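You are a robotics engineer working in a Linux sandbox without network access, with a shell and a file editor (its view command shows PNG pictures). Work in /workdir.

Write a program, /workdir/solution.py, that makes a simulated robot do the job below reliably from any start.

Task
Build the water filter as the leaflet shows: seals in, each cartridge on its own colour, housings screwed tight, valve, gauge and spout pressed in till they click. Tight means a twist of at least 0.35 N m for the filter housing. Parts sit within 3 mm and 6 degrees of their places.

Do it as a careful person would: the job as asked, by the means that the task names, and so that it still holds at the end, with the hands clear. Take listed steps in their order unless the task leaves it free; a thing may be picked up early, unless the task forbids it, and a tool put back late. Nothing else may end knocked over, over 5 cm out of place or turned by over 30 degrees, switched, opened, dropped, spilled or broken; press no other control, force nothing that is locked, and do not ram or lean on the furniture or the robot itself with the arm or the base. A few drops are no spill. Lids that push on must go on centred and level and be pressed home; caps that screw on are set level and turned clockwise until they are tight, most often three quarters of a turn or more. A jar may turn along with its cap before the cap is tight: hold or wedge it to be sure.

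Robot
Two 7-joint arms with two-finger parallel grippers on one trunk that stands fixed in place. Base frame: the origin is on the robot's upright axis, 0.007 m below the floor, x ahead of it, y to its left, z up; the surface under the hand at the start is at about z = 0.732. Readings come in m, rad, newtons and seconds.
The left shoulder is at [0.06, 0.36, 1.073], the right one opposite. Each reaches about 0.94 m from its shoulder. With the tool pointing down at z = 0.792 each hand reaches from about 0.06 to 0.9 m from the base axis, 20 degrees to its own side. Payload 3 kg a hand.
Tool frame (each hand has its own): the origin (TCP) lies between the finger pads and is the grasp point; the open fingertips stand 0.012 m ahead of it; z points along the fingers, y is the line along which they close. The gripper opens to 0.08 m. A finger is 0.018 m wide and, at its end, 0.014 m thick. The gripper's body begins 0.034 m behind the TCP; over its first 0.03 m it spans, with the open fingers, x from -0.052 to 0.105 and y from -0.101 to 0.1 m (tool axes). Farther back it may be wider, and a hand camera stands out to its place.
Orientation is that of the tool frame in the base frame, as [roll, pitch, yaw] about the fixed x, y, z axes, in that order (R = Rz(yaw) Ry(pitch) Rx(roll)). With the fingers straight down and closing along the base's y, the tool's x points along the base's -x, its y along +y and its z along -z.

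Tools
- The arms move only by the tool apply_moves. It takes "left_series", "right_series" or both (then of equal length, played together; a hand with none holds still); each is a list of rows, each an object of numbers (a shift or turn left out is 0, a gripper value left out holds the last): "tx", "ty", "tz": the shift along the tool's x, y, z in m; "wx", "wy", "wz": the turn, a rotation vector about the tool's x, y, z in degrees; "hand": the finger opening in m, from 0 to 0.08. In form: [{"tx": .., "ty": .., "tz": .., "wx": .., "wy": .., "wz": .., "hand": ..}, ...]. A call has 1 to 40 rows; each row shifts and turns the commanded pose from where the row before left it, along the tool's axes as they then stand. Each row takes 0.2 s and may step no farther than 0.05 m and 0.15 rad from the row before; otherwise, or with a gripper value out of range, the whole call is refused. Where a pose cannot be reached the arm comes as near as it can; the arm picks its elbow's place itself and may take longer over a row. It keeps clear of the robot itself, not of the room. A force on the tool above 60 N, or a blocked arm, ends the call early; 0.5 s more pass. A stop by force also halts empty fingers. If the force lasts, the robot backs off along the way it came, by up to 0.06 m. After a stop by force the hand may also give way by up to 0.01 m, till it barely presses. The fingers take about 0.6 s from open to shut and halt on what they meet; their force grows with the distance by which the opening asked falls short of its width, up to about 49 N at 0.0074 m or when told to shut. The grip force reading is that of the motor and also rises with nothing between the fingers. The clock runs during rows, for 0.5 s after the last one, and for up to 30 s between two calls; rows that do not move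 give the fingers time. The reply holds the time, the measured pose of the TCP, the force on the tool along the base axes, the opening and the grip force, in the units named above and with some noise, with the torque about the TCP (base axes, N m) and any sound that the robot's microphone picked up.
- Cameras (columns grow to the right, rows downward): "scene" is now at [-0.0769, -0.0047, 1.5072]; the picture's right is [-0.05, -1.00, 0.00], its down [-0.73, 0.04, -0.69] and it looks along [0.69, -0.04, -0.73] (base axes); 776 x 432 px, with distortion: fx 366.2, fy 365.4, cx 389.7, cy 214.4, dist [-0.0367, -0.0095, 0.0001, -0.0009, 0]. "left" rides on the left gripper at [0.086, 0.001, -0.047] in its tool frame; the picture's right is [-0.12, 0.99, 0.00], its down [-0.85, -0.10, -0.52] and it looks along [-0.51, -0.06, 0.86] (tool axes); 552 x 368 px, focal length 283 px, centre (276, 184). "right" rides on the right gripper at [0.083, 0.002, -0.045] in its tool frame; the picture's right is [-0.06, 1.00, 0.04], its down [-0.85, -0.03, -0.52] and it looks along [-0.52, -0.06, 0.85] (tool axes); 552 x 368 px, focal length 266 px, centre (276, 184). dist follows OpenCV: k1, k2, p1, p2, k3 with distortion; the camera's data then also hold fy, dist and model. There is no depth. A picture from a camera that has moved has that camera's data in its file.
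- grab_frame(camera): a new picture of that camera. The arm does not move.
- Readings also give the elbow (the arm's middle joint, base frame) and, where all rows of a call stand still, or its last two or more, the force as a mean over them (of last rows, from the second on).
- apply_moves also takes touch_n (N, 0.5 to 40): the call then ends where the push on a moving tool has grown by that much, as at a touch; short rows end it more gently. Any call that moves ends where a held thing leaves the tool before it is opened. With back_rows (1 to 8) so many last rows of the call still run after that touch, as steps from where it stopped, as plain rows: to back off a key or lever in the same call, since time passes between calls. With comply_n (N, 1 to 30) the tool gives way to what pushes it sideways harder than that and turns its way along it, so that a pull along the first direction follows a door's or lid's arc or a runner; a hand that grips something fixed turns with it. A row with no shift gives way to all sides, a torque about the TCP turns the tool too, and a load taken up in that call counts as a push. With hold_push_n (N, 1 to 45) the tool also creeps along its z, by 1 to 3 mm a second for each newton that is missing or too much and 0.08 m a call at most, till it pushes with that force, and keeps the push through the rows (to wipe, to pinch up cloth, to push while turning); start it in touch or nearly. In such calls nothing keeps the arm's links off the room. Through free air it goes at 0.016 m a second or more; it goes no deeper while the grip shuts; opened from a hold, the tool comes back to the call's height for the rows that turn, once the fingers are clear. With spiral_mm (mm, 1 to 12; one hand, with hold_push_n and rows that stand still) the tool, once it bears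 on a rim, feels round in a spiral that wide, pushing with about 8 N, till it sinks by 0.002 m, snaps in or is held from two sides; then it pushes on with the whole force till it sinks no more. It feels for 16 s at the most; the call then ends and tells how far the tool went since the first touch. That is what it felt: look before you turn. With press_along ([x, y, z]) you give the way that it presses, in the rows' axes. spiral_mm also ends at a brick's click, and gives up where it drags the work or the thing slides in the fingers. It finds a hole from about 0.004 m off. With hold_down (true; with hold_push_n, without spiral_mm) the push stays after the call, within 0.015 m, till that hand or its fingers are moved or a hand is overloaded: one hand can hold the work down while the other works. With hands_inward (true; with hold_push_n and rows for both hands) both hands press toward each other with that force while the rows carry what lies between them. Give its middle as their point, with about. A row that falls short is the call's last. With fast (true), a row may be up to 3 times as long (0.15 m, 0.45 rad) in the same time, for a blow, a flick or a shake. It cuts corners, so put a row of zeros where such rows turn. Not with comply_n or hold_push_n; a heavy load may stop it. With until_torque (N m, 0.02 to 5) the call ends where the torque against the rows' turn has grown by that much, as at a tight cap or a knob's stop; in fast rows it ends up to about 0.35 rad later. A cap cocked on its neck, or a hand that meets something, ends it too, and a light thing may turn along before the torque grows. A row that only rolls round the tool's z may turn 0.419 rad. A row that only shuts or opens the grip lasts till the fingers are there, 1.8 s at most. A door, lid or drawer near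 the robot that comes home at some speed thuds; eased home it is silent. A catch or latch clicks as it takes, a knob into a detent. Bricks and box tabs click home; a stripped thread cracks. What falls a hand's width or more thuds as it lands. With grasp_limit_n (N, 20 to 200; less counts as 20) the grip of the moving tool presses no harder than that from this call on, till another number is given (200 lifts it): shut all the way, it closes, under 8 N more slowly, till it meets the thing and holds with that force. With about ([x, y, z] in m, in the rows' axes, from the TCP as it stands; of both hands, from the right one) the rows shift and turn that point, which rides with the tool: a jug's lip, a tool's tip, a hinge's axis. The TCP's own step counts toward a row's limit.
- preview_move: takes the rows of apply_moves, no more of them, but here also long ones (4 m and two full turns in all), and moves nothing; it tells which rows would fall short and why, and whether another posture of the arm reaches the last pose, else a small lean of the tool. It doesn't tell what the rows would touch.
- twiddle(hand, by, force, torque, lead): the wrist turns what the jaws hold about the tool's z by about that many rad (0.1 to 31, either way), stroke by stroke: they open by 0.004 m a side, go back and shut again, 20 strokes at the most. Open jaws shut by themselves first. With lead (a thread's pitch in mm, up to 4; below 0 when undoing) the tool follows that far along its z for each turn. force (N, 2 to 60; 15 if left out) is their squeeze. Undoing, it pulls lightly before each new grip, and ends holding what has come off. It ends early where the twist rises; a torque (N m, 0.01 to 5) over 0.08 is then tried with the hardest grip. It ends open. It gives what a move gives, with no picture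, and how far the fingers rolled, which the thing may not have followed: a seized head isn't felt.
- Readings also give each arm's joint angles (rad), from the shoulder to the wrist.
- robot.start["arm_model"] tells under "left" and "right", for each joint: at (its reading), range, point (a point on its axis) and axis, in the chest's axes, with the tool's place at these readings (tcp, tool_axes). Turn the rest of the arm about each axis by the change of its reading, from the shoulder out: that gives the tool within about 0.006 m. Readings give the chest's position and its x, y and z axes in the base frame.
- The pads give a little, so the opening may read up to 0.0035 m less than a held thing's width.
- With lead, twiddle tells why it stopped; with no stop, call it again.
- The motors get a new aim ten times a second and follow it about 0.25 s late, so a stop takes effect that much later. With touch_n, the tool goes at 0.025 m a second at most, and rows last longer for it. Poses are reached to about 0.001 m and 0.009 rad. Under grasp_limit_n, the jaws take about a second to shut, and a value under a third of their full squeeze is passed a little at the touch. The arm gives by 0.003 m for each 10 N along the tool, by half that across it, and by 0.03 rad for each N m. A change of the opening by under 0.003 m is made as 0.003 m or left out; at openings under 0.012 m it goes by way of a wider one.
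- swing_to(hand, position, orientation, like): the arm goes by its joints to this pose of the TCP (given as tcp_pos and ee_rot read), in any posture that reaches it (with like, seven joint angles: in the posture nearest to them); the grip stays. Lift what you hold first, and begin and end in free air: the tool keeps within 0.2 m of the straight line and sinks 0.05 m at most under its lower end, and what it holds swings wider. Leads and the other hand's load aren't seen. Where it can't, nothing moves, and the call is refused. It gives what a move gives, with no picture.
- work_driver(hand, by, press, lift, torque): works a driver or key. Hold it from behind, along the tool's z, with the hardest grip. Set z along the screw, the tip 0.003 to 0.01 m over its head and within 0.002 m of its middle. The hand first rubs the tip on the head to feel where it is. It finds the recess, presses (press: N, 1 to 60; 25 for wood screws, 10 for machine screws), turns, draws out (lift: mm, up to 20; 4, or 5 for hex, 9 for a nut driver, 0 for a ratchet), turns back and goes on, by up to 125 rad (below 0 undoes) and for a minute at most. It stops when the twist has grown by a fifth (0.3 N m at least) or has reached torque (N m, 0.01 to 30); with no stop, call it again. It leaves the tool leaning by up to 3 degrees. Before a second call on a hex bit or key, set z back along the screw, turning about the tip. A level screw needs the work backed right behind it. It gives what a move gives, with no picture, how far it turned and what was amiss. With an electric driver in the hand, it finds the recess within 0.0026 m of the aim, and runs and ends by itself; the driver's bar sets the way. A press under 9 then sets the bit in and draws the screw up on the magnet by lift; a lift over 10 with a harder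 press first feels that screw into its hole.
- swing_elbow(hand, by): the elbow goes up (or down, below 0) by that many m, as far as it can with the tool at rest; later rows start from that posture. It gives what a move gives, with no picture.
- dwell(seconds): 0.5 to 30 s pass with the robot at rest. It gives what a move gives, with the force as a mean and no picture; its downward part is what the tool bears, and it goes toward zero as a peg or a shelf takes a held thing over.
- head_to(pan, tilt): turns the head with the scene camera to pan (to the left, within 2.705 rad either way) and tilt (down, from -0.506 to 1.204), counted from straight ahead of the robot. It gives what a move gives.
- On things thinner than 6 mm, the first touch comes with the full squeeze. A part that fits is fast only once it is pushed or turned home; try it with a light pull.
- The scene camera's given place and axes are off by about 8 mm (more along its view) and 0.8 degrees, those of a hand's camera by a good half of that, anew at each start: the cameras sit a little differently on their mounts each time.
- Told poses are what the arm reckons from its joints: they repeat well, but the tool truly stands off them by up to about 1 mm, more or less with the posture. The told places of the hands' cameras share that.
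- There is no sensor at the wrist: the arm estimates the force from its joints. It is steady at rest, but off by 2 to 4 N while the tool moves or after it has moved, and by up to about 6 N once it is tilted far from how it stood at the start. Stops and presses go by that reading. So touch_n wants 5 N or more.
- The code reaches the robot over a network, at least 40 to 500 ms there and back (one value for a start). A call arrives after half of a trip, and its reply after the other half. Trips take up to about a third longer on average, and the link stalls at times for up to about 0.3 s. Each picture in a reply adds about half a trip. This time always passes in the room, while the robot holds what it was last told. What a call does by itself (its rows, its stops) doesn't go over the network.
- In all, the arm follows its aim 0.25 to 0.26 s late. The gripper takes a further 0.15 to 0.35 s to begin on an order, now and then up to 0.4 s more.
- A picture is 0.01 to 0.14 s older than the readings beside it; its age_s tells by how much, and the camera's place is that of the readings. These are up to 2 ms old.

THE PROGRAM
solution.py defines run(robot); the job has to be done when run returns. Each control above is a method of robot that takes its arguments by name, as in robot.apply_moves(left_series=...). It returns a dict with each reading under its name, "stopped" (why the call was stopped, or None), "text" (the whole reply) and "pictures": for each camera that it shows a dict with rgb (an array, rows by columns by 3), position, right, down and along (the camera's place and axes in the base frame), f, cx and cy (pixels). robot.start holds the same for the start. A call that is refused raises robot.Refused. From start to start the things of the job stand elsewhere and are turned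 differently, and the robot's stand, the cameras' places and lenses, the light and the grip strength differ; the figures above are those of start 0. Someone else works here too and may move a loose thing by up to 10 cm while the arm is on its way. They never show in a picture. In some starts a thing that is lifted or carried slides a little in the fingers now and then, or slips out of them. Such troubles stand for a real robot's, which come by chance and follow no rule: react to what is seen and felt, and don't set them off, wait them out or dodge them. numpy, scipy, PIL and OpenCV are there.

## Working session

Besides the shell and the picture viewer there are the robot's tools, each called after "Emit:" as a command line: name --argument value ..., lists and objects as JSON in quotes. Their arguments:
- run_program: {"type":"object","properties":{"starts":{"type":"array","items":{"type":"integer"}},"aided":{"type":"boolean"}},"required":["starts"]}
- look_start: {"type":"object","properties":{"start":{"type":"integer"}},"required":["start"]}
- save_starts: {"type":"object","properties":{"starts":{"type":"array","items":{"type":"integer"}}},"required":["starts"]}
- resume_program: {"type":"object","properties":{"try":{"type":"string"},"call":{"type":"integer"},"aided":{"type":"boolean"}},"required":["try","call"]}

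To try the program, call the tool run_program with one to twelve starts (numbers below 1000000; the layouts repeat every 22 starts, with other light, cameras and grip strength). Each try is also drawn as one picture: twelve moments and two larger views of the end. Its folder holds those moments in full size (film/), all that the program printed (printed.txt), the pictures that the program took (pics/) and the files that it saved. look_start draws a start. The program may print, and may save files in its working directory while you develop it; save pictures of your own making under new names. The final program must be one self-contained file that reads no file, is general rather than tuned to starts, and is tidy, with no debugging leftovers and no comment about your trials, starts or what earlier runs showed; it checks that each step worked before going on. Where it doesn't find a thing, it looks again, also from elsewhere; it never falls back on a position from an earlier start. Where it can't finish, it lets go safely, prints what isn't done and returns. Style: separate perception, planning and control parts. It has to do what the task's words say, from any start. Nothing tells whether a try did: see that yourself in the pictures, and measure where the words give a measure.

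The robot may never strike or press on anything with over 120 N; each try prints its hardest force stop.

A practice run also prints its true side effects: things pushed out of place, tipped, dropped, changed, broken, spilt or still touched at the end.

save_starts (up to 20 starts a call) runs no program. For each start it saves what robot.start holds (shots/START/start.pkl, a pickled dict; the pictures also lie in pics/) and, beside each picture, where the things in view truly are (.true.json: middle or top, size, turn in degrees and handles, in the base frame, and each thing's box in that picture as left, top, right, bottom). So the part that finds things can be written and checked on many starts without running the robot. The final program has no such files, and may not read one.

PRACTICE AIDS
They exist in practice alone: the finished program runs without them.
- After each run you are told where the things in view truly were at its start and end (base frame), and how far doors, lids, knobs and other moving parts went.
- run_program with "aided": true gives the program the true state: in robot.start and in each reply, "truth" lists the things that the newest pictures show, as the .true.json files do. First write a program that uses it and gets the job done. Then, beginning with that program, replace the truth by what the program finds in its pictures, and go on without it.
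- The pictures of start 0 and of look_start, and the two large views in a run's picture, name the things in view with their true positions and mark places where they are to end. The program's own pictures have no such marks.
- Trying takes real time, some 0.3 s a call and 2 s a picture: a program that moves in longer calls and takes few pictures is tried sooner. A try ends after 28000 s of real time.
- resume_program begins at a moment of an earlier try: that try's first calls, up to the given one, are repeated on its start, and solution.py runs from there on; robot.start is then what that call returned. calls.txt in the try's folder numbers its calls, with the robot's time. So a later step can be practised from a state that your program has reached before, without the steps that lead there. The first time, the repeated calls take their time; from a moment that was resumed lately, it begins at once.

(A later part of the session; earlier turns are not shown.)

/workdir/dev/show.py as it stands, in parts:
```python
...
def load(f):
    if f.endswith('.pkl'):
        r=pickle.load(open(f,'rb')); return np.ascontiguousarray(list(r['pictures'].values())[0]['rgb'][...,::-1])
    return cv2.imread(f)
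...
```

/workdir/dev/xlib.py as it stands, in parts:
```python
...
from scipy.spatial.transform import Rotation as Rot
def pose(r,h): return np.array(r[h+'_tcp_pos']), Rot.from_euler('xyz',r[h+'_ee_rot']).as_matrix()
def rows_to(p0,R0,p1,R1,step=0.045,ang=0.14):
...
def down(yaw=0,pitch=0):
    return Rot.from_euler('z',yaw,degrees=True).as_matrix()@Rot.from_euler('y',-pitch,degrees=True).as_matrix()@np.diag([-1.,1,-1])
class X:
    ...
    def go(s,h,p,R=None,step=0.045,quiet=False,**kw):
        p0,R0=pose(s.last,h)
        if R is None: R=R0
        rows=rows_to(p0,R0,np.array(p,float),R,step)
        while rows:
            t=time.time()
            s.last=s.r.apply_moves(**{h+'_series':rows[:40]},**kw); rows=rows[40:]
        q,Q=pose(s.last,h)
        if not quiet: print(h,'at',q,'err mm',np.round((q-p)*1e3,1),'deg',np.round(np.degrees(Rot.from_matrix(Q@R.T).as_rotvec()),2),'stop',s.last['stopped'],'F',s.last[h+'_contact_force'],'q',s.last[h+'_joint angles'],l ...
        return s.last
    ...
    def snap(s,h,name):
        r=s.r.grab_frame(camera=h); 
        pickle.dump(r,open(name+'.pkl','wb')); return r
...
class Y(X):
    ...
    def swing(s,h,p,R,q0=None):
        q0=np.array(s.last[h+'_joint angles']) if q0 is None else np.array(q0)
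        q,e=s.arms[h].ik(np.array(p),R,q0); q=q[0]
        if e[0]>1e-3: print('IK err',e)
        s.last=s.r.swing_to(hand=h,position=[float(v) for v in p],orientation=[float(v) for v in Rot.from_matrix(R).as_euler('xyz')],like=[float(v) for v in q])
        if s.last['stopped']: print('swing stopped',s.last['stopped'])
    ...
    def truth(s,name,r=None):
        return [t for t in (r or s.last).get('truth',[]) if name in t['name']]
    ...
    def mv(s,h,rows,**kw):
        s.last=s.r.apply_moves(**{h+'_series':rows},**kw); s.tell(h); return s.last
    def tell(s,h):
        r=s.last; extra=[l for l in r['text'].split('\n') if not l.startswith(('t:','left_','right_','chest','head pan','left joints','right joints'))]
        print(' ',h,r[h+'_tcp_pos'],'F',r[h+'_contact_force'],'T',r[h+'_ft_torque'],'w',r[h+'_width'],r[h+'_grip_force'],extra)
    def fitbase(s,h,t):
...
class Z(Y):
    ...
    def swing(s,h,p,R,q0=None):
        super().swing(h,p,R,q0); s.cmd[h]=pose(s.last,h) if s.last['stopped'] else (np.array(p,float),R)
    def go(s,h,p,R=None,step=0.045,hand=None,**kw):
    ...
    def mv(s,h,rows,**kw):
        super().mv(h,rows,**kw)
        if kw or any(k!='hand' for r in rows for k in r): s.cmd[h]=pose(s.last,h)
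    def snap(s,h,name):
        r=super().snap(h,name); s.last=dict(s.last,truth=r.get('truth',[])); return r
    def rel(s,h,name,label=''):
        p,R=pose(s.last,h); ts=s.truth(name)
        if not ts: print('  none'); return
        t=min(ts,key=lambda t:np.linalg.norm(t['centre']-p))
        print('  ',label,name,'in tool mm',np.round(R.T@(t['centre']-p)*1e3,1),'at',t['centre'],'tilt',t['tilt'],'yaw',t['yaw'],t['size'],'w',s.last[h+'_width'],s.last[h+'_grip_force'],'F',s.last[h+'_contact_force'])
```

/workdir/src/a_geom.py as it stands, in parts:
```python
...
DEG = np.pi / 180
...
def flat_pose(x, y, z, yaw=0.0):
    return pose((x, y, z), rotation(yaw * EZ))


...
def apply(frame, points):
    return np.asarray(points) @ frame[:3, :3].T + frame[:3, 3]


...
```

View /workdir/dev/b.png

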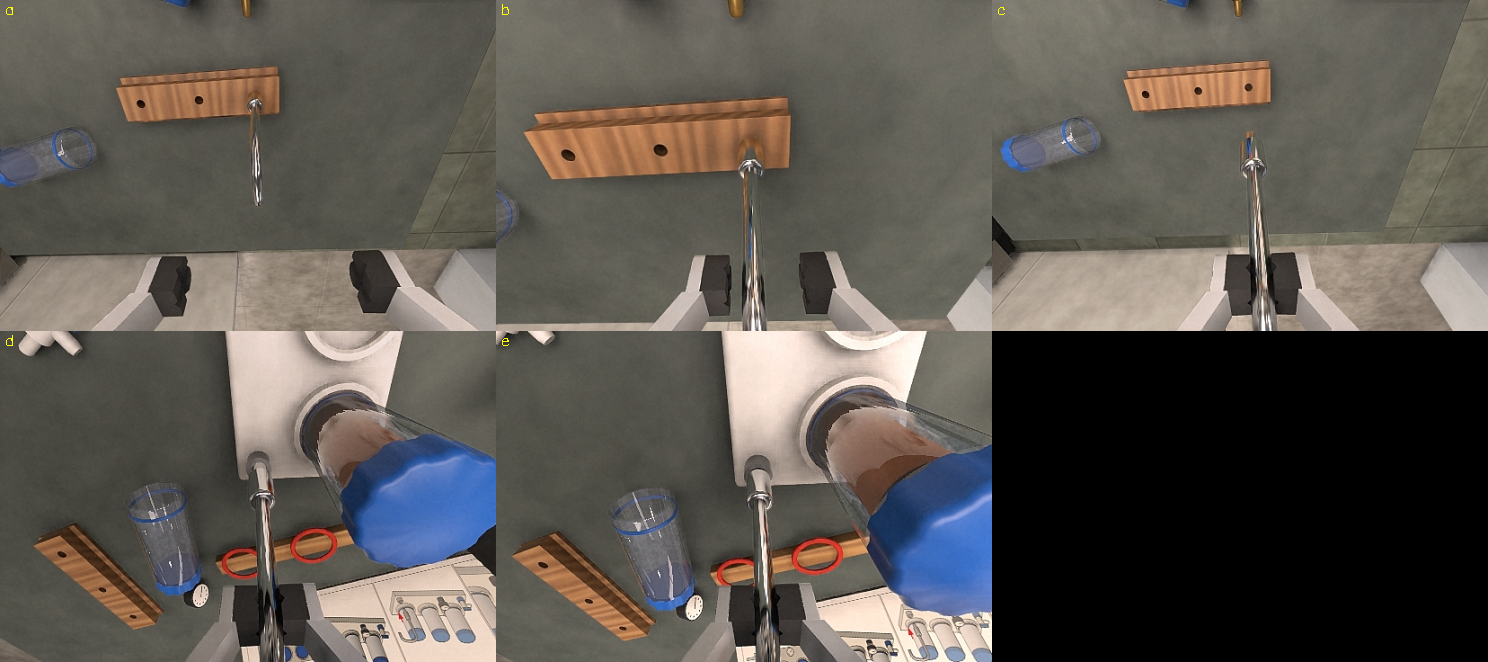

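```bash
cd /workdir
cat > solution.py <<'E'
import sys; sys.path.insert(0,'/workdir/dev')
from xlib import *
def run(robot):
    B,cams,cam,tr0=pickle.load(open('/workdir/dev/st18b.pkl','rb')); B[2,3]=.716
    robot.start=robot.dwell(seconds=0.5); x=Z(robot); x.cam=cam; h='right'
    x.go(h,x.cmd[h][0]+[0,0,.0]); x.rel(h,'spout')
    for i in range(3): x.mv(h,[{'wz':-5.0}]); x.rel(h,'spout')
    x.mv(h,[{'wz':7.5}]*2); x.rel(h,'spout')
    x.mv(h,[{'hand':0.03}]); x.rel(h,'spout'); x.go(h,x.cmd[h][0]+[0,0,.15]); x.swing(h,[.45,-.35,1.05],down())
    h='left'; S=apply(B,[0,.022,0]); R=down(-19); x.swing(h,S+[-.05,0,.3],R)
    S=apply(B,[-.086,.022,0]); x.go(h,S+[0,0,.2],hand=0.08); x.snap(h,'a'); x.go(h,S+[0,0,.06]); x.go(h,S+[0,0,.04],touch_n=8); x.mv(h,[{'hand':0.0}]); x.rel(h,'base')
    p=x.cmd[h][0]
    for d in (.01,.02,.04,.08): x.go(h,p+[0,-d,0],step=.005); x.rel(h,'base'); x.tell(h)
    p=x.cmd[h][0]
    for d in (.002,.004,.008,.016,.03): x.go(h,p+[0,0,d],step=.005); x.rel(h,'base'); x.tell(h)
    x.go(h,p,step=.005); x.rel(h,'base')
    for a in (10,20,30,40): x.go(h,p,down(-19+a)); x.rel(h,'base'); x.tell(h)
    x.mv(h,[{'hand':0.08}]); x.go(h,p+[0,0,.25]); x.snap(h,'b')
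E
```

```text
(no output)
```

Emit:
resume_program --try "runs/011_start18" --call 154 --aided true

```text
start 18: the program ran to its end; ended at 307 s after 32 calls; force stops 7, the hardest at 91 N; side effects: none; picture: runs/012_start18/film.png
truly, at the start (base frame, m): filter base middle [0.484, 0.163, 0.741], turned -17.0 degrees; red seal middle [0.716, 0.19, 0.732], turned -15.0 degrees; white sediment cartridge middle [0.594, 0.327, 0.766], turned 53.0 degrees; red seal middle [0.714, 0.105, 0.732], turned -22.0 degrees; black carbon cartridge middle [0.751, 0.28, 0.766], turned 26.0 degrees; red seal middle [0.708, 0.013, 0.732], turned -166.0 degrees; orange mineral cartridge middle [0.666, 0.326, 0.766], turned 112.0 degrees; filter housing middle [0.632, -0.047, 0.744], turned 70.0 degrees; filter housing middle [0.439, -0.257, 0.744], turned -77.0 degrees; filter housing middle [0.819, -0.105, 0.78], turned 152.0 degrees; inlet valve middle [0.425, -0.031, 0.724], turned -168.0 degrees; pressure gauge middle [0.741, -0.086, 0.729], turned -68.0 degrees; swan neck spout middle [0.746, -0.222, 0.799], turned -90.0 degrees; fittings block middle [0.676, -0.191, 0.727], turned -90.0 degrees; cardamom cup middle [0.592, 0.399, 0.733], turned 51.0 degrees; chilli cup middle [0.68, 0.455, 0.733], turned -53.0 degrees
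truly, at the end (base frame, m): filter base middle [0.496, 0.231, 0.741], turned 24.0 degrees; red seal middle [0.566, 0.286, 0.746], turned 28.0 degrees; white sediment cartridge middle [0.58, 0.359, 0.766], turned 60.0 degrees; red seal middle [0.716, 0.105, 0.732], turned -15.0 degrees; black carbon cartridge middle [0.751, 0.28, 0.766], turned 26.0 degrees; red seal middle [0.708, -0.004, 0.731], turned -177.0 degrees; orange mineral cartridge middle [0.566, 0.286, 0.794], turned 147.0 degrees; filter housing middle [0.632, -0.047, 0.744], turned 70.0 degrees; filter housing middle [0.439, -0.257, 0.744], turned -77.0 degrees; filter housing middle [0.566, 0.286, 0.812], turned -175.0 degrees; inlet valve middle [0.425, -0.031, 0.724], turned -168.0 degrees; pressure gauge middle [0.741, -0.086, 0.729], turned -68.0 degrees; swan neck spout middle [0.618, 0.057, 0.724], turned 64.0 degrees; cardamom cup middle [0.593, 0.402, 0.733], turned 51.0 degrees; fittings block middle [0.679, -0.191, 0.727], turned -90.0 degrees; seal rest middle [0.718, 0.101, 0.723], turned -92.0 degrees
 N']
  go err [ 0.3 -0.2  1.7]  left [0.4089, 0.2152, 0.7877] F [2.1, 2.0, -11.1] T [-0.43, 0.44, 0.01] w 0.0718 66.6 ['stops so far: 7, the hardest at 91 N']
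    base in tool mm [-83.5 -17.1  29.4] at [0.482, 0.171, 0.759] tilt 8 yaw -16.0 [0.27, 0.128, 0.05] w 0.0718 66.6 F [2.1, 2.0, -11.1]
  left [0.4089, 0.2152, 0.7877] F [2.1, 2.0, -11.1] T [-0.43, 0.44, 0.01] w 0.0718 66.6 ['stops so far: 7, the hardest at 91 N']
  go err [-0.8 -0.3  1.6]  left [0.4078, 0.2151, 0.7576] F [-0.9, 3.6, -4.8] T [-0.39, 0.15, 0.22] w 0.0718 66.4 ['stops so far: 7, the hardest at 91 N']
    base in tool mm [-86.4 -15.4  18.1] at [0.484, 0.171, 0.741] tilt 0 yaw -16.0 [0.27, 0.128, 0.05] w 0.0718 66.4 F [-0.9, 3.6, -4.8]
  go err [ 0.3 -0.5  1.9]  left [0.4089, 0.2149, 0.7579] F [0.8, 0.9, -5.9] T [0.27, -0.08, -0.11] w 0.0718 66.4 ['stops so far: 7, the hardest at 91 N']
    base in tool mm [-86.6 -15.4  18.6] at [0.492, 0.185, 0.741] tilt 0 yaw -6.0 [0.27, 0.128, 0.05] w 0.0718 66.4 F [0.8, 0.9, -5.9]
  left [0.4089, 0.2149, 0.7579] F [0.8, 0.9, -5.9] T [0.27, -0.08, -0.11] w 0.0718 66.4 ['stops so far: 7, the hardest at 91 N']
  go err [ 0.8 -0.4  1.6]  left [0.4094, 0.215, 0.7576] F [3.9, -0.7, -6.5] T [0.36, 0.3, -0.69] w 0.0718 66.0 ['stops so far: 7, the hardest at 91 N']
    base in tool mm [-87.2 -16.   18.5] at [0.497, 0.199, 0.741] tilt 0 yaw 4.0 [0.27, 0.128, 0.05] w 0.0718 66.0 F [3.9, -0.7, -6.5]
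  left [0.4094, 0.215, 0.7576] F [3.9, -0.7, -6.5] T [0.36, 0.3, -0.69] w 0.0718 66.0 ['stops so far: 7, the hardest at 91 N']
  go err [ 0.4 -0.6  1.5]  left [0.409, 0.2148, 0.7575] F [3.1, -1.7, -5.6] T [0.17, 0.05, -0.86] w 0.0718 66.0 ['stops so far: 7, the hardest at 91 N']
    base in tool mm [-87.2 -16.2  18.2] at [0.498, 0.214, 0.741] tilt 0 yaw 14.0 [0.27, 0.128, 0.05] w 0.0718 66.0 F [3.1, -1.7, -5.6]
  left [0.409, 0.2148, 0.7575] F [3.1, -1.7, -5.6] T [0.17, 0.05, -0.86] w 0.0718 66.0 ['stops so far: 7, the hardest at 91 N']
  go err [0.7 0.  1.6]  left [0.4093, 0.2154, 0.7576] F [3.4, -0.3, -6.6] T [0.34, 0.02, -0.45] w 0.0718 66.0 ['stops so far: 7, the hardest at 91 N']
    base in tool mm [-87.3 -15.8  18.3] at [0.497, 0.231, 0.741] tilt 0 yaw 24.0 [0.27, 0.128, 0.05] w 0.0718 66.0 F [3.4, -0.3, -6.6]
  left [0.4093, 0.2154, 0.7576] F [3.4, -0.3, -6.6] T [0.34, 0.02, -0.45] w 0.0718 66.0 ['stops so far: 7, the hardest at 91 N']
  left [0.4088, 0.2162, 0.7592] F [0.0, 2.1, 2.3] T [-0.27, -0.05, 0.04] w 0.08 0.0 ['stops so far: 7, the hardest at 91 N']
```

```bash
cd /workdir; head -34 runs/012_start18/printed.txt | sed 's/\[0.073, 0.018, 0.156\]//; s/\[0.27, 0.128, 0.05\]//' | cut -c1-230
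```

```text
    spout in tool mm [-18.4  -1.7  65. ] at [0.606, 0.077, 0.835] tilt 6 yaw -20.0  w 0.0083 66.5 F [1.8, -3.6, 26.0]
  right [0.5888, 0.0841, 0.8998] F [3.1, 0.4, 25.1] T [-0.07, -0.15, -0.01] w 0.0083 67.2 []
    spout in tool mm [-18.4  -1.6  64.9] at [0.607, 0.079, 0.835] tilt 6 yaw -16.0  w 0.0083 67.2 F [3.1, 0.4, 25.1]
  right [0.5879, 0.0842, 0.8999] F [3.2, 0.5, 23.6] T [0.36, -0.13, 0.02] w 0.0083 66.9 []
    spout in tool mm [-18.3  -1.4  65.2] at [0.607, 0.081, 0.835] tilt 6 yaw -10.0  w 0.0083 66.9 F [3.2, 0.5, 23.6]
  right [0.5888, 0.084, 0.8997] F [2.1, -0.2, 25.1] T [0.35, -0.21, -0.1] w 0.0083 67.1 []
    spout in tool mm [-18.2  -0.9  65. ] at [0.608, 0.083, 0.835] tilt 6 yaw -5.0  w 0.0083 67.1 F [2.1, -0.2, 25.1]
  right [0.5885, 0.0831, 0.8996] F [2.0, -2.8, 25.3] T [0.04, 0.18, 0.04] w 0.0083 67.2 []
    spout in tool mm [-17.9  -0.9  65.8] at [0.606, 0.077, 0.834] tilt 6 yaw -20.0  w 0.0083 67.2 F [2.0, -2.8, 25.3]
  right [0.5886, 0.0832, 0.8995] F [0.9, -0.5, 0.7] T [0.24, 0.14, -0.02] w 0.0301 0.1 []
    spout in tool mm [-35.7 -23.4 167.6] at [0.617, 0.051, 0.732] tilt 93 yaw 62.0  w 0.0301 0.1 F [0.9, -0.5, 0.7]
  go err [ -2.6   0.9 -14.4]  right [0.5859, 0.084, 1.0352] F [0.1, -0.7, 0.4] T [0.17, -0.03, 0.04] w 0.0301 0.0 []
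  go err [-0.1 -0.4  0.3]  left [0.4099, 0.2132, 0.7563] F [1.1, 1.7, 4.2] T [-0.15, 0.1, 0.1] w 0.0796 0.1 []
  left [0.4094, 0.213, 0.756] F [3.1, 3.6, 3.2] T [0.05, -0.07, 0.82] w 0.072 66.7 []
    base in tool mm [-86.4 -22.2  15.1] at [0.484, 0.164, 0.741] tilt 0 yaw -19.0  w 0.072 66.7 F [3.1, 3.6, 3.2]
  go err [-1.6 10.5  1. ]  left [0.4083, 0.2137, 0.7573] F [-2.6, 1.8, 0.6] T [0.22, 0.19, -0.55] w 0.0718 67.2 ['stops so far: 1, the hardest at 72 N', 'stopped in row 2 (left hand): the force on the tool passed its limit at 72 N
    base in tool mm [-86.6 -21.4  15.1] at [0.483, 0.165, 0.742] tilt 0 yaw -19.0  w 0.0718 67.2 F [-2.6, 1.8, 0.6]
  left [0.4083, 0.2137, 0.7573] F [-2.6, 1.8, 0.6] T [0.22, 0.19, -0.55] w 0.0718 67.2 ['stops so far: 1, the hardest at 72 N', 'stopped in row 2 (left hand): the force on the tool passed its limit at 72 N (the readings are from a
  go err [-0.9 21.1  0.1]  left [0.409, 0.2143, 0.7564] F [0.6, -0.1, 0.6] T [0.32, 0.17, -0.47] w 0.072 66.9 ['stops so far: 2, the hardest at 91 N', 'stopped in row 1 (left hand): the force on the tool passed its limit at 91 N (
    base in tool mm [-86.3 -20.3  15.3] at [0.484, 0.167, 0.741] tilt 0 yaw -18.0  w 0.072 66.9 F [0.6, -0.1, 0.6]
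  left [0.409, 0.2143, 0.7564] F [0.6, -0.1, 0.6] T [0.32, 0.17, -0.47] w 0.072 66.9 ['stops so far: 2, the hardest at 91 N', 'stopped in row 1 (left hand): the force on the tool passed its limit at 91 N (the readings are from aft
  go err [-1.1 41.7  0.7]  left [0.4088, 0.2149, 0.757] F [1.9, -0.8, -2.6] T [-0.27, 0.58, 0.2] w 0.072 67.2 ['stops so far: 3, the hardest at 91 N', 'stopped in row 2 (left hand): the force on the tool passed its limit at 78 N (
    base in tool mm [-86.8 -20.4  14.7] at [0.484, 0.167, 0.742] tilt 0 yaw -18.0  w 0.072 67.2 F [1.9, -0.8, -2.6]
  left [0.4088, 0.2149, 0.757] F [1.9, -0.8, -2.6] T [-0.27, 0.58, 0.2] w 0.072 67.2 ['stops so far: 3, the hardest at 91 N', 'stopped in row 2 (left hand): the force on the tool passed its limit at 78 N (the readings are from aft
  go err [-1.3 82.2 -0.3]  left [0.4086, 0.2154, 0.756] F [-4.0, 5.1, 0.5] T [-1.0, -0.44, -0.4] w 0.072 67.4 ['stops so far: 4, the hardest at 91 N', 'stopped in row 2 (left hand): the force on the tool passed its limit at 67 N (
    base in tool mm [-86.9 -19.7  14.8] at [0.484, 0.168, 0.741] tilt 0 yaw -18.0  w 0.072 67.4 F [-4.0, 5.1, 0.5]
  left [0.4086, 0.2154, 0.756] F [-4.0, 5.1, 0.5] T [-1.0, -0.44, -0.4] w 0.072 67.4 ['stops so far: 4, the hardest at 91 N', 'stopped in row 2 (left hand): the force on the tool passed its limit at 67 N (the readings are from aft
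  go err [ 0.4  0.9 -2. ]  left [0.409, 0.2163, 0.756] F [3.3, 2.7, 1.4] T [-0.43, 0.13, -0.52] w 0.0718 66.4 ['stops so far: 5, the hardest at 91 N', 'stopped in row 1 (left hand): the force on the tool passed its limit at 80 N (
    base in tool mm [-86.5 -19.4  15. ] at [0.484, 0.169, 0.741] tilt 0 yaw -18.0  w 0.0718 66.4 F [3.3, 2.7, 1.4]
  left [0.409, 0.2163, 0.756] F [3.3, 2.7, 1.4] T [-0.43, 0.13, -0.52] w 0.0718 66.4 ['stops so far: 5, the hardest at 91 N', 'stopped in row 1 (left hand): the force on the tool passed its limit at 80 N (the readings are from aft
  go err [-0.3  0.4 -3.8]  left [0.4083, 0.2158, 0.7562] F [2.2, -1.6, -0.8] T [0.19, -0.01, -0.53] w 0.072 67.2 ['stops so far: 6, the hardest at 91 N', 'stopped in row 1 (left hand): the force on the tool passed its limit at 84 
    base in tool mm [-86.1 -18.8  15.1] at [0.483, 0.169, 0.741] tilt 0 yaw -18.0  w 0.072 67.2 F [2.2, -1.6, -0.8]
  left [0.4083, 0.2158, 0.7562] F [2.2, -1.6, -0.8] T [0.19, -0.01, -0.53] w 0.072 67.2 ['stops so far: 6, the hardest at 91 N', 'stopped in row 1 (left hand): the force on the tool passed its limit at 84 N (the readings are from 
  go err [-0.1  1.2 -7.9]  left [0.4085, 0.2166, 0.7561] F [0.7, -1.8, -0.7] T [0.55, -0.44, 0.08] w 0.072 66.8 ['stops so far: 7, the hardest at 91 N', 'stopped in row 1 (left hand): the force on the tool passed its limit at 82 N
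```

```bash
cd /workdir
cat > solution.py <<'E'
import sys; sys.path.insert(0,'/workdir/dev')
from xlib import *
def run(robot):
    B,cams,cam,tr0=pickle.load(open('/workdir/dev/st18.pkl','rb'))
    x=Z(robot); h='left'; x.swing('right',[.45,-.35,1.05],down())
    def rep(l):
        r=x.last; t=x.truth('filter base')[0]
        print(l,r[h+'_tcp_pos'],'F',r[h+'_contact_force'],'T',r[h+'_ft_torque'],'w',r[h+'_width'],'base',t['centre'],t['yaw'],t['tilt'],'q',r[h+'_joint angles'],(r['stopped'] or '')[:70])
    x.tell=lambda h:None
    S=apply(B,[0,.022,0]); R=down(-17); x.swing(h,S+[0,0,.2],R); x.snap(h,'a'); x.go(h,S+[0,0,.06]); x.go(h,S+[0,0,.044]); rep('down'); x.mv(h,[{'hand':0.0}]); rep('shut')
    p=x.cmd[h][0]
    for d in (.005,.01,.02,.05): x.go(h,p+[0,-d,0],step=.005); rep('drag')
    p=x.cmd[h][0]
    for a in (10,30,50): x.go(h,p,down(-17-a)); rep('turn')
    for d in (.002,.004,.008,.016,.04): x.go(h,p+[0,0,d],step=.005); rep('lift')
    x.go(h,p+[0,0,.04],down(-17)); rep('airturn')
    x.go(h,p,step=.005); rep('set'); x.mv(h,[{'hand':0.08}]); rep('open'); x.go(h,p+[0,0,.15]); x.snap(h,'b'); 
    t=x.truth('filter base')[0]; B=flat_pose(t['centre'][0],t['centre'][1],.7164,t['yaw']*DEG); R=down(t['yaw'])
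    S=apply(B,[0,.022-.0327,0]); x.go(h,S+[0,0,.1],R,hand=0.018); x.go(h,S+[0,0,.043]); rep('wall down'); x.mv(h,[{'hand':0.0}]); rep('shut'); p=x.cmd[h][0]
    for d in (.005,.02,.05): x.go(h,p+[0,-d,0],step=.005); rep('drag')
    p=x.cmd[h][0]
    for a in (10,30,50): x.go(h,p,down(-17-a)); rep('turn')
    for d in (.004,.016,.04): x.go(h,p+[0,0,d],step=.005); rep('lift')
    x.go(h,p,step=.005); rep('set'); x.mv(h,[{'hand':0.018}]); x.go(h,p+[0,0,.15]); x.snap(h,'c'); rep('end')
E
```

```text
(no output)
```

Emit:
run_program --starts '[18]' --aided true

```text
start 18: the program ran to its end; ended at 49 s after 39 calls; force stops 0; side effects: none; picture: runs/013_start18/film.png
truly, at the start (base frame, m): filter base middle [0.484, 0.163, 0.741], turned -17.0 degrees; red seal middle [0.716, 0.19, 0.732], turned -15.0 degrees; white sediment cartridge middle [0.594, 0.327, 0.766], turned 53.0 degrees; red seal middle [0.714, 0.105, 0.732], turned -22.0 degrees; black carbon cartridge middle [0.751, 0.28, 0.766], turned 26.0 degrees; red seal middle [0.708, 0.013, 0.732], turned -166.0 degrees; orange mineral cartridge middle [0.666, 0.326, 0.766], turned 112.0 degrees; filter housing middle [0.632, -0.047, 0.744], turned 70.0 degrees; filter housing middle [0.439, -0.257, 0.744], turned -77.0 degrees; filter housing middle [0.819, -0.105, 0.78], turned 152.0 degrees; inlet valve middle [0.425, -0.031, 0.724], turned -168.0 degrees; pressure gauge middle [0.741, -0.086, 0.729], turned -68.0 degrees; swan neck spout middle [0.746, -0.222, 0.799], turned -90.0 degrees; fittings block middle [0.676, -0.191, 0.727], turned -90.0 degrees; cardamom cup middle [0.592, 0.399, 0.733], turned 51.0 degrees; chilli cup middle [0.68, 0.455, 0.733], turned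 -53.0 degrees
truly, at the end (base frame, m): filter base middle [0.494, 0.053, 0.741], turned -63.0 degrees; white sediment cartridge middle [0.594, 0.327, 0.766], turned 53.0 degrees; red seal middle [0.714, 0.105, 0.732], turned -22.0 degrees; black carbon cartridge middle [0.751, 0.28, 0.766], turned 26.0 degrees; red seal middle [0.708, 0.013, 0.732], turned -166.0 degrees; orange mineral cartridge middle [0.666, 0.326, 0.766], turned 112.0 degrees; filter housing middle [0.62, -0.136, 0.745], turned -96.0 degrees; filter housing middle [0.439, -0.257, 0.744], turned -77.0 degrees; filter housing middle [0.819, -0.105, 0.78], turned 152.0 degrees; inlet valve middle [0.425, -0.031, 0.724], turned -168.0 degrees; pressure gauge middle [0.741, -0.086, 0.729], turned -68.0 degrees; swan neck spout middle [0.746, -0.222, 0.799], turned -90.0 degrees; seal rest middle [0.715, 0.101, 0.723], turned -93.0 degrees; fittings block middle [0.676, -0.191, 0.727], turned -90.0 degrees; cardamom cup middle [0.592, 0.399, 0.733], turned 51.0 degrees; leaflet middle [0.91, 0.165, 0.849], turned -90.0 degrees
1] F [2.2, 2.2, 2.4] T [-0.25, 0.14, 0.04] w 0.08 base [0.486, 0.112, 0.741] -13.0 0 q [0.305, 0.48, 0.14, 2.396, -0.239, 0.276, 0.363] 
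wall down [0.483, 0.1012, 0.7593] F [1.2, 0.9, 2.8] T [-0.18, 0.13, 0.2] w 0.0184 base [0.486, 0.112, 0.741] -13.0 0 q [0.353, 0.503, 0.155, 2.361, -0.257, 0.293, 0.506] 
shut [0.4836, 0.1016, 0.7603] F [1.7, 2.9, 1.3] T [-0.34, 0.06, 0.15] w 0.0074 base [0.486, 0.112, 0.741] -13.0 0 q [0.354, 0.499, 0.154, 2.361, -0.255, 0.293, 0.51] 
  go err [-0.1  2.7  0.7]drag [0.4835, 0.0993, 0.7601] F [-0.1, 11.4, 5.6] T [-0.33, -0.27, 0.22] w 0.0074 base [0.486, 0.11, 0.741] -13.0 0 q [0.358, 0.501, 0.155, 2.356, -0.253, 0.298, 0.513] 
  go err [-0.2  1.7 -0.4]drag [0.4834, 0.0833, 0.759] F [2.4, 6.4, 1.1] T [-0.22, 0.22, -0.01] w 0.0074 base [0.485, 0.094, 0.741] -13.0 0 q [0.386, 0.517, 0.155, 2.328, -0.253, 0.312, 0.536] 
  go err [-0.5  1.9 -1.2]drag [0.4831, 0.0535, 0.7582] F [1.5, 8.1, 3.0] T [-0.14, 0.04, 0.13] w 0.0074 base [0.485, 0.064, 0.741] -14.0 0 q [0.433, 0.546, 0.161, 2.269, -0.246, 0.342, 0.578] 
  go err [-0.5  0.2 -1.4]turn [0.4831, 0.0518, 0.758] F [0.3, 2.6, 1.1] T [-0.11, 0.07, 0.62] w 0.0085 base [0.486, 0.061, 0.741] -21.0 0 q [0.386, 0.555, 0.204, 2.26, -0.305, 0.356, 0.389] 
  go err [-0.3 -0.2 -1.3]turn [0.4833, 0.0514, 0.7581] F [-1.4, 2.1, 0.3] T [-0.04, -0.03, 0.53] w 0.0087 base [0.49, 0.059, 0.741] -36.0 0 q [0.314, 0.565, 0.265, 2.251, -0.398, 0.372, 0.105] 
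  go err [ 0.  -0.1 -1.3]turn [0.4836, 0.0515, 0.7581] F [1.8, 2.7, 3.1] T [-0.07, 0.29, 0.57] w 0.0085 base [0.493, 0.055, 0.741] -55.0 0 q [0.25, 0.578, 0.321, 2.244, -0.489, 0.387, -0.175] 
  go err [-0.6  0.2 -4.6]lift [0.483, 0.0518, 0.7588] F [0.5, 3.4, -8.2] T [-0.39, 0.33, 0.05] w 0.0074 base [0.493, 0.054, 0.742] -63.0 0 q [0.237, 0.578, 0.332, 2.246, -0.483, 0.393, -0.197] 
lift [0.4833, 0.0514, 0.7755] F [0.4, 1.8, -13.7] T [-0.29, 0.2, 0.1] w 0.0071 base [0.494, 0.054, 0.758] -63.0 0 q [0.216, 0.534, 0.36, 2.264, -0.459, 0.414, -0.213] 
lift [0.4837, 0.0512, 0.8001] F [2.3, 3.5, -14.3] T [-0.37, 0.35, 0.01] w 0.0071 base [0.494, 0.053, 0.783] -63.0 0 q [0.185, 0.473, 0.4, 2.283, -0.417, 0.454, -0.244] 
set [0.4834, 0.0516, 0.7601] F [2.7, 1.7, -12.4] T [-0.2, 0.35, 0.11] w 0.0071 base [0.494, 0.054, 0.743] -63.0 0 q [0.241, 0.572, 0.328, 2.251, -0.485, 0.382, -0.194] 
end [0.4833, 0.051, 0.9103] F [1.7, 2.9, 1.3] T [-0.28, 0.12, 0.06] w 0.0182 base [0.494, 0.053, 0.741] -63.0 0 q [0.065, 0.204, 0.56, 2.307, -0.173, 0.667, -0.415]
```

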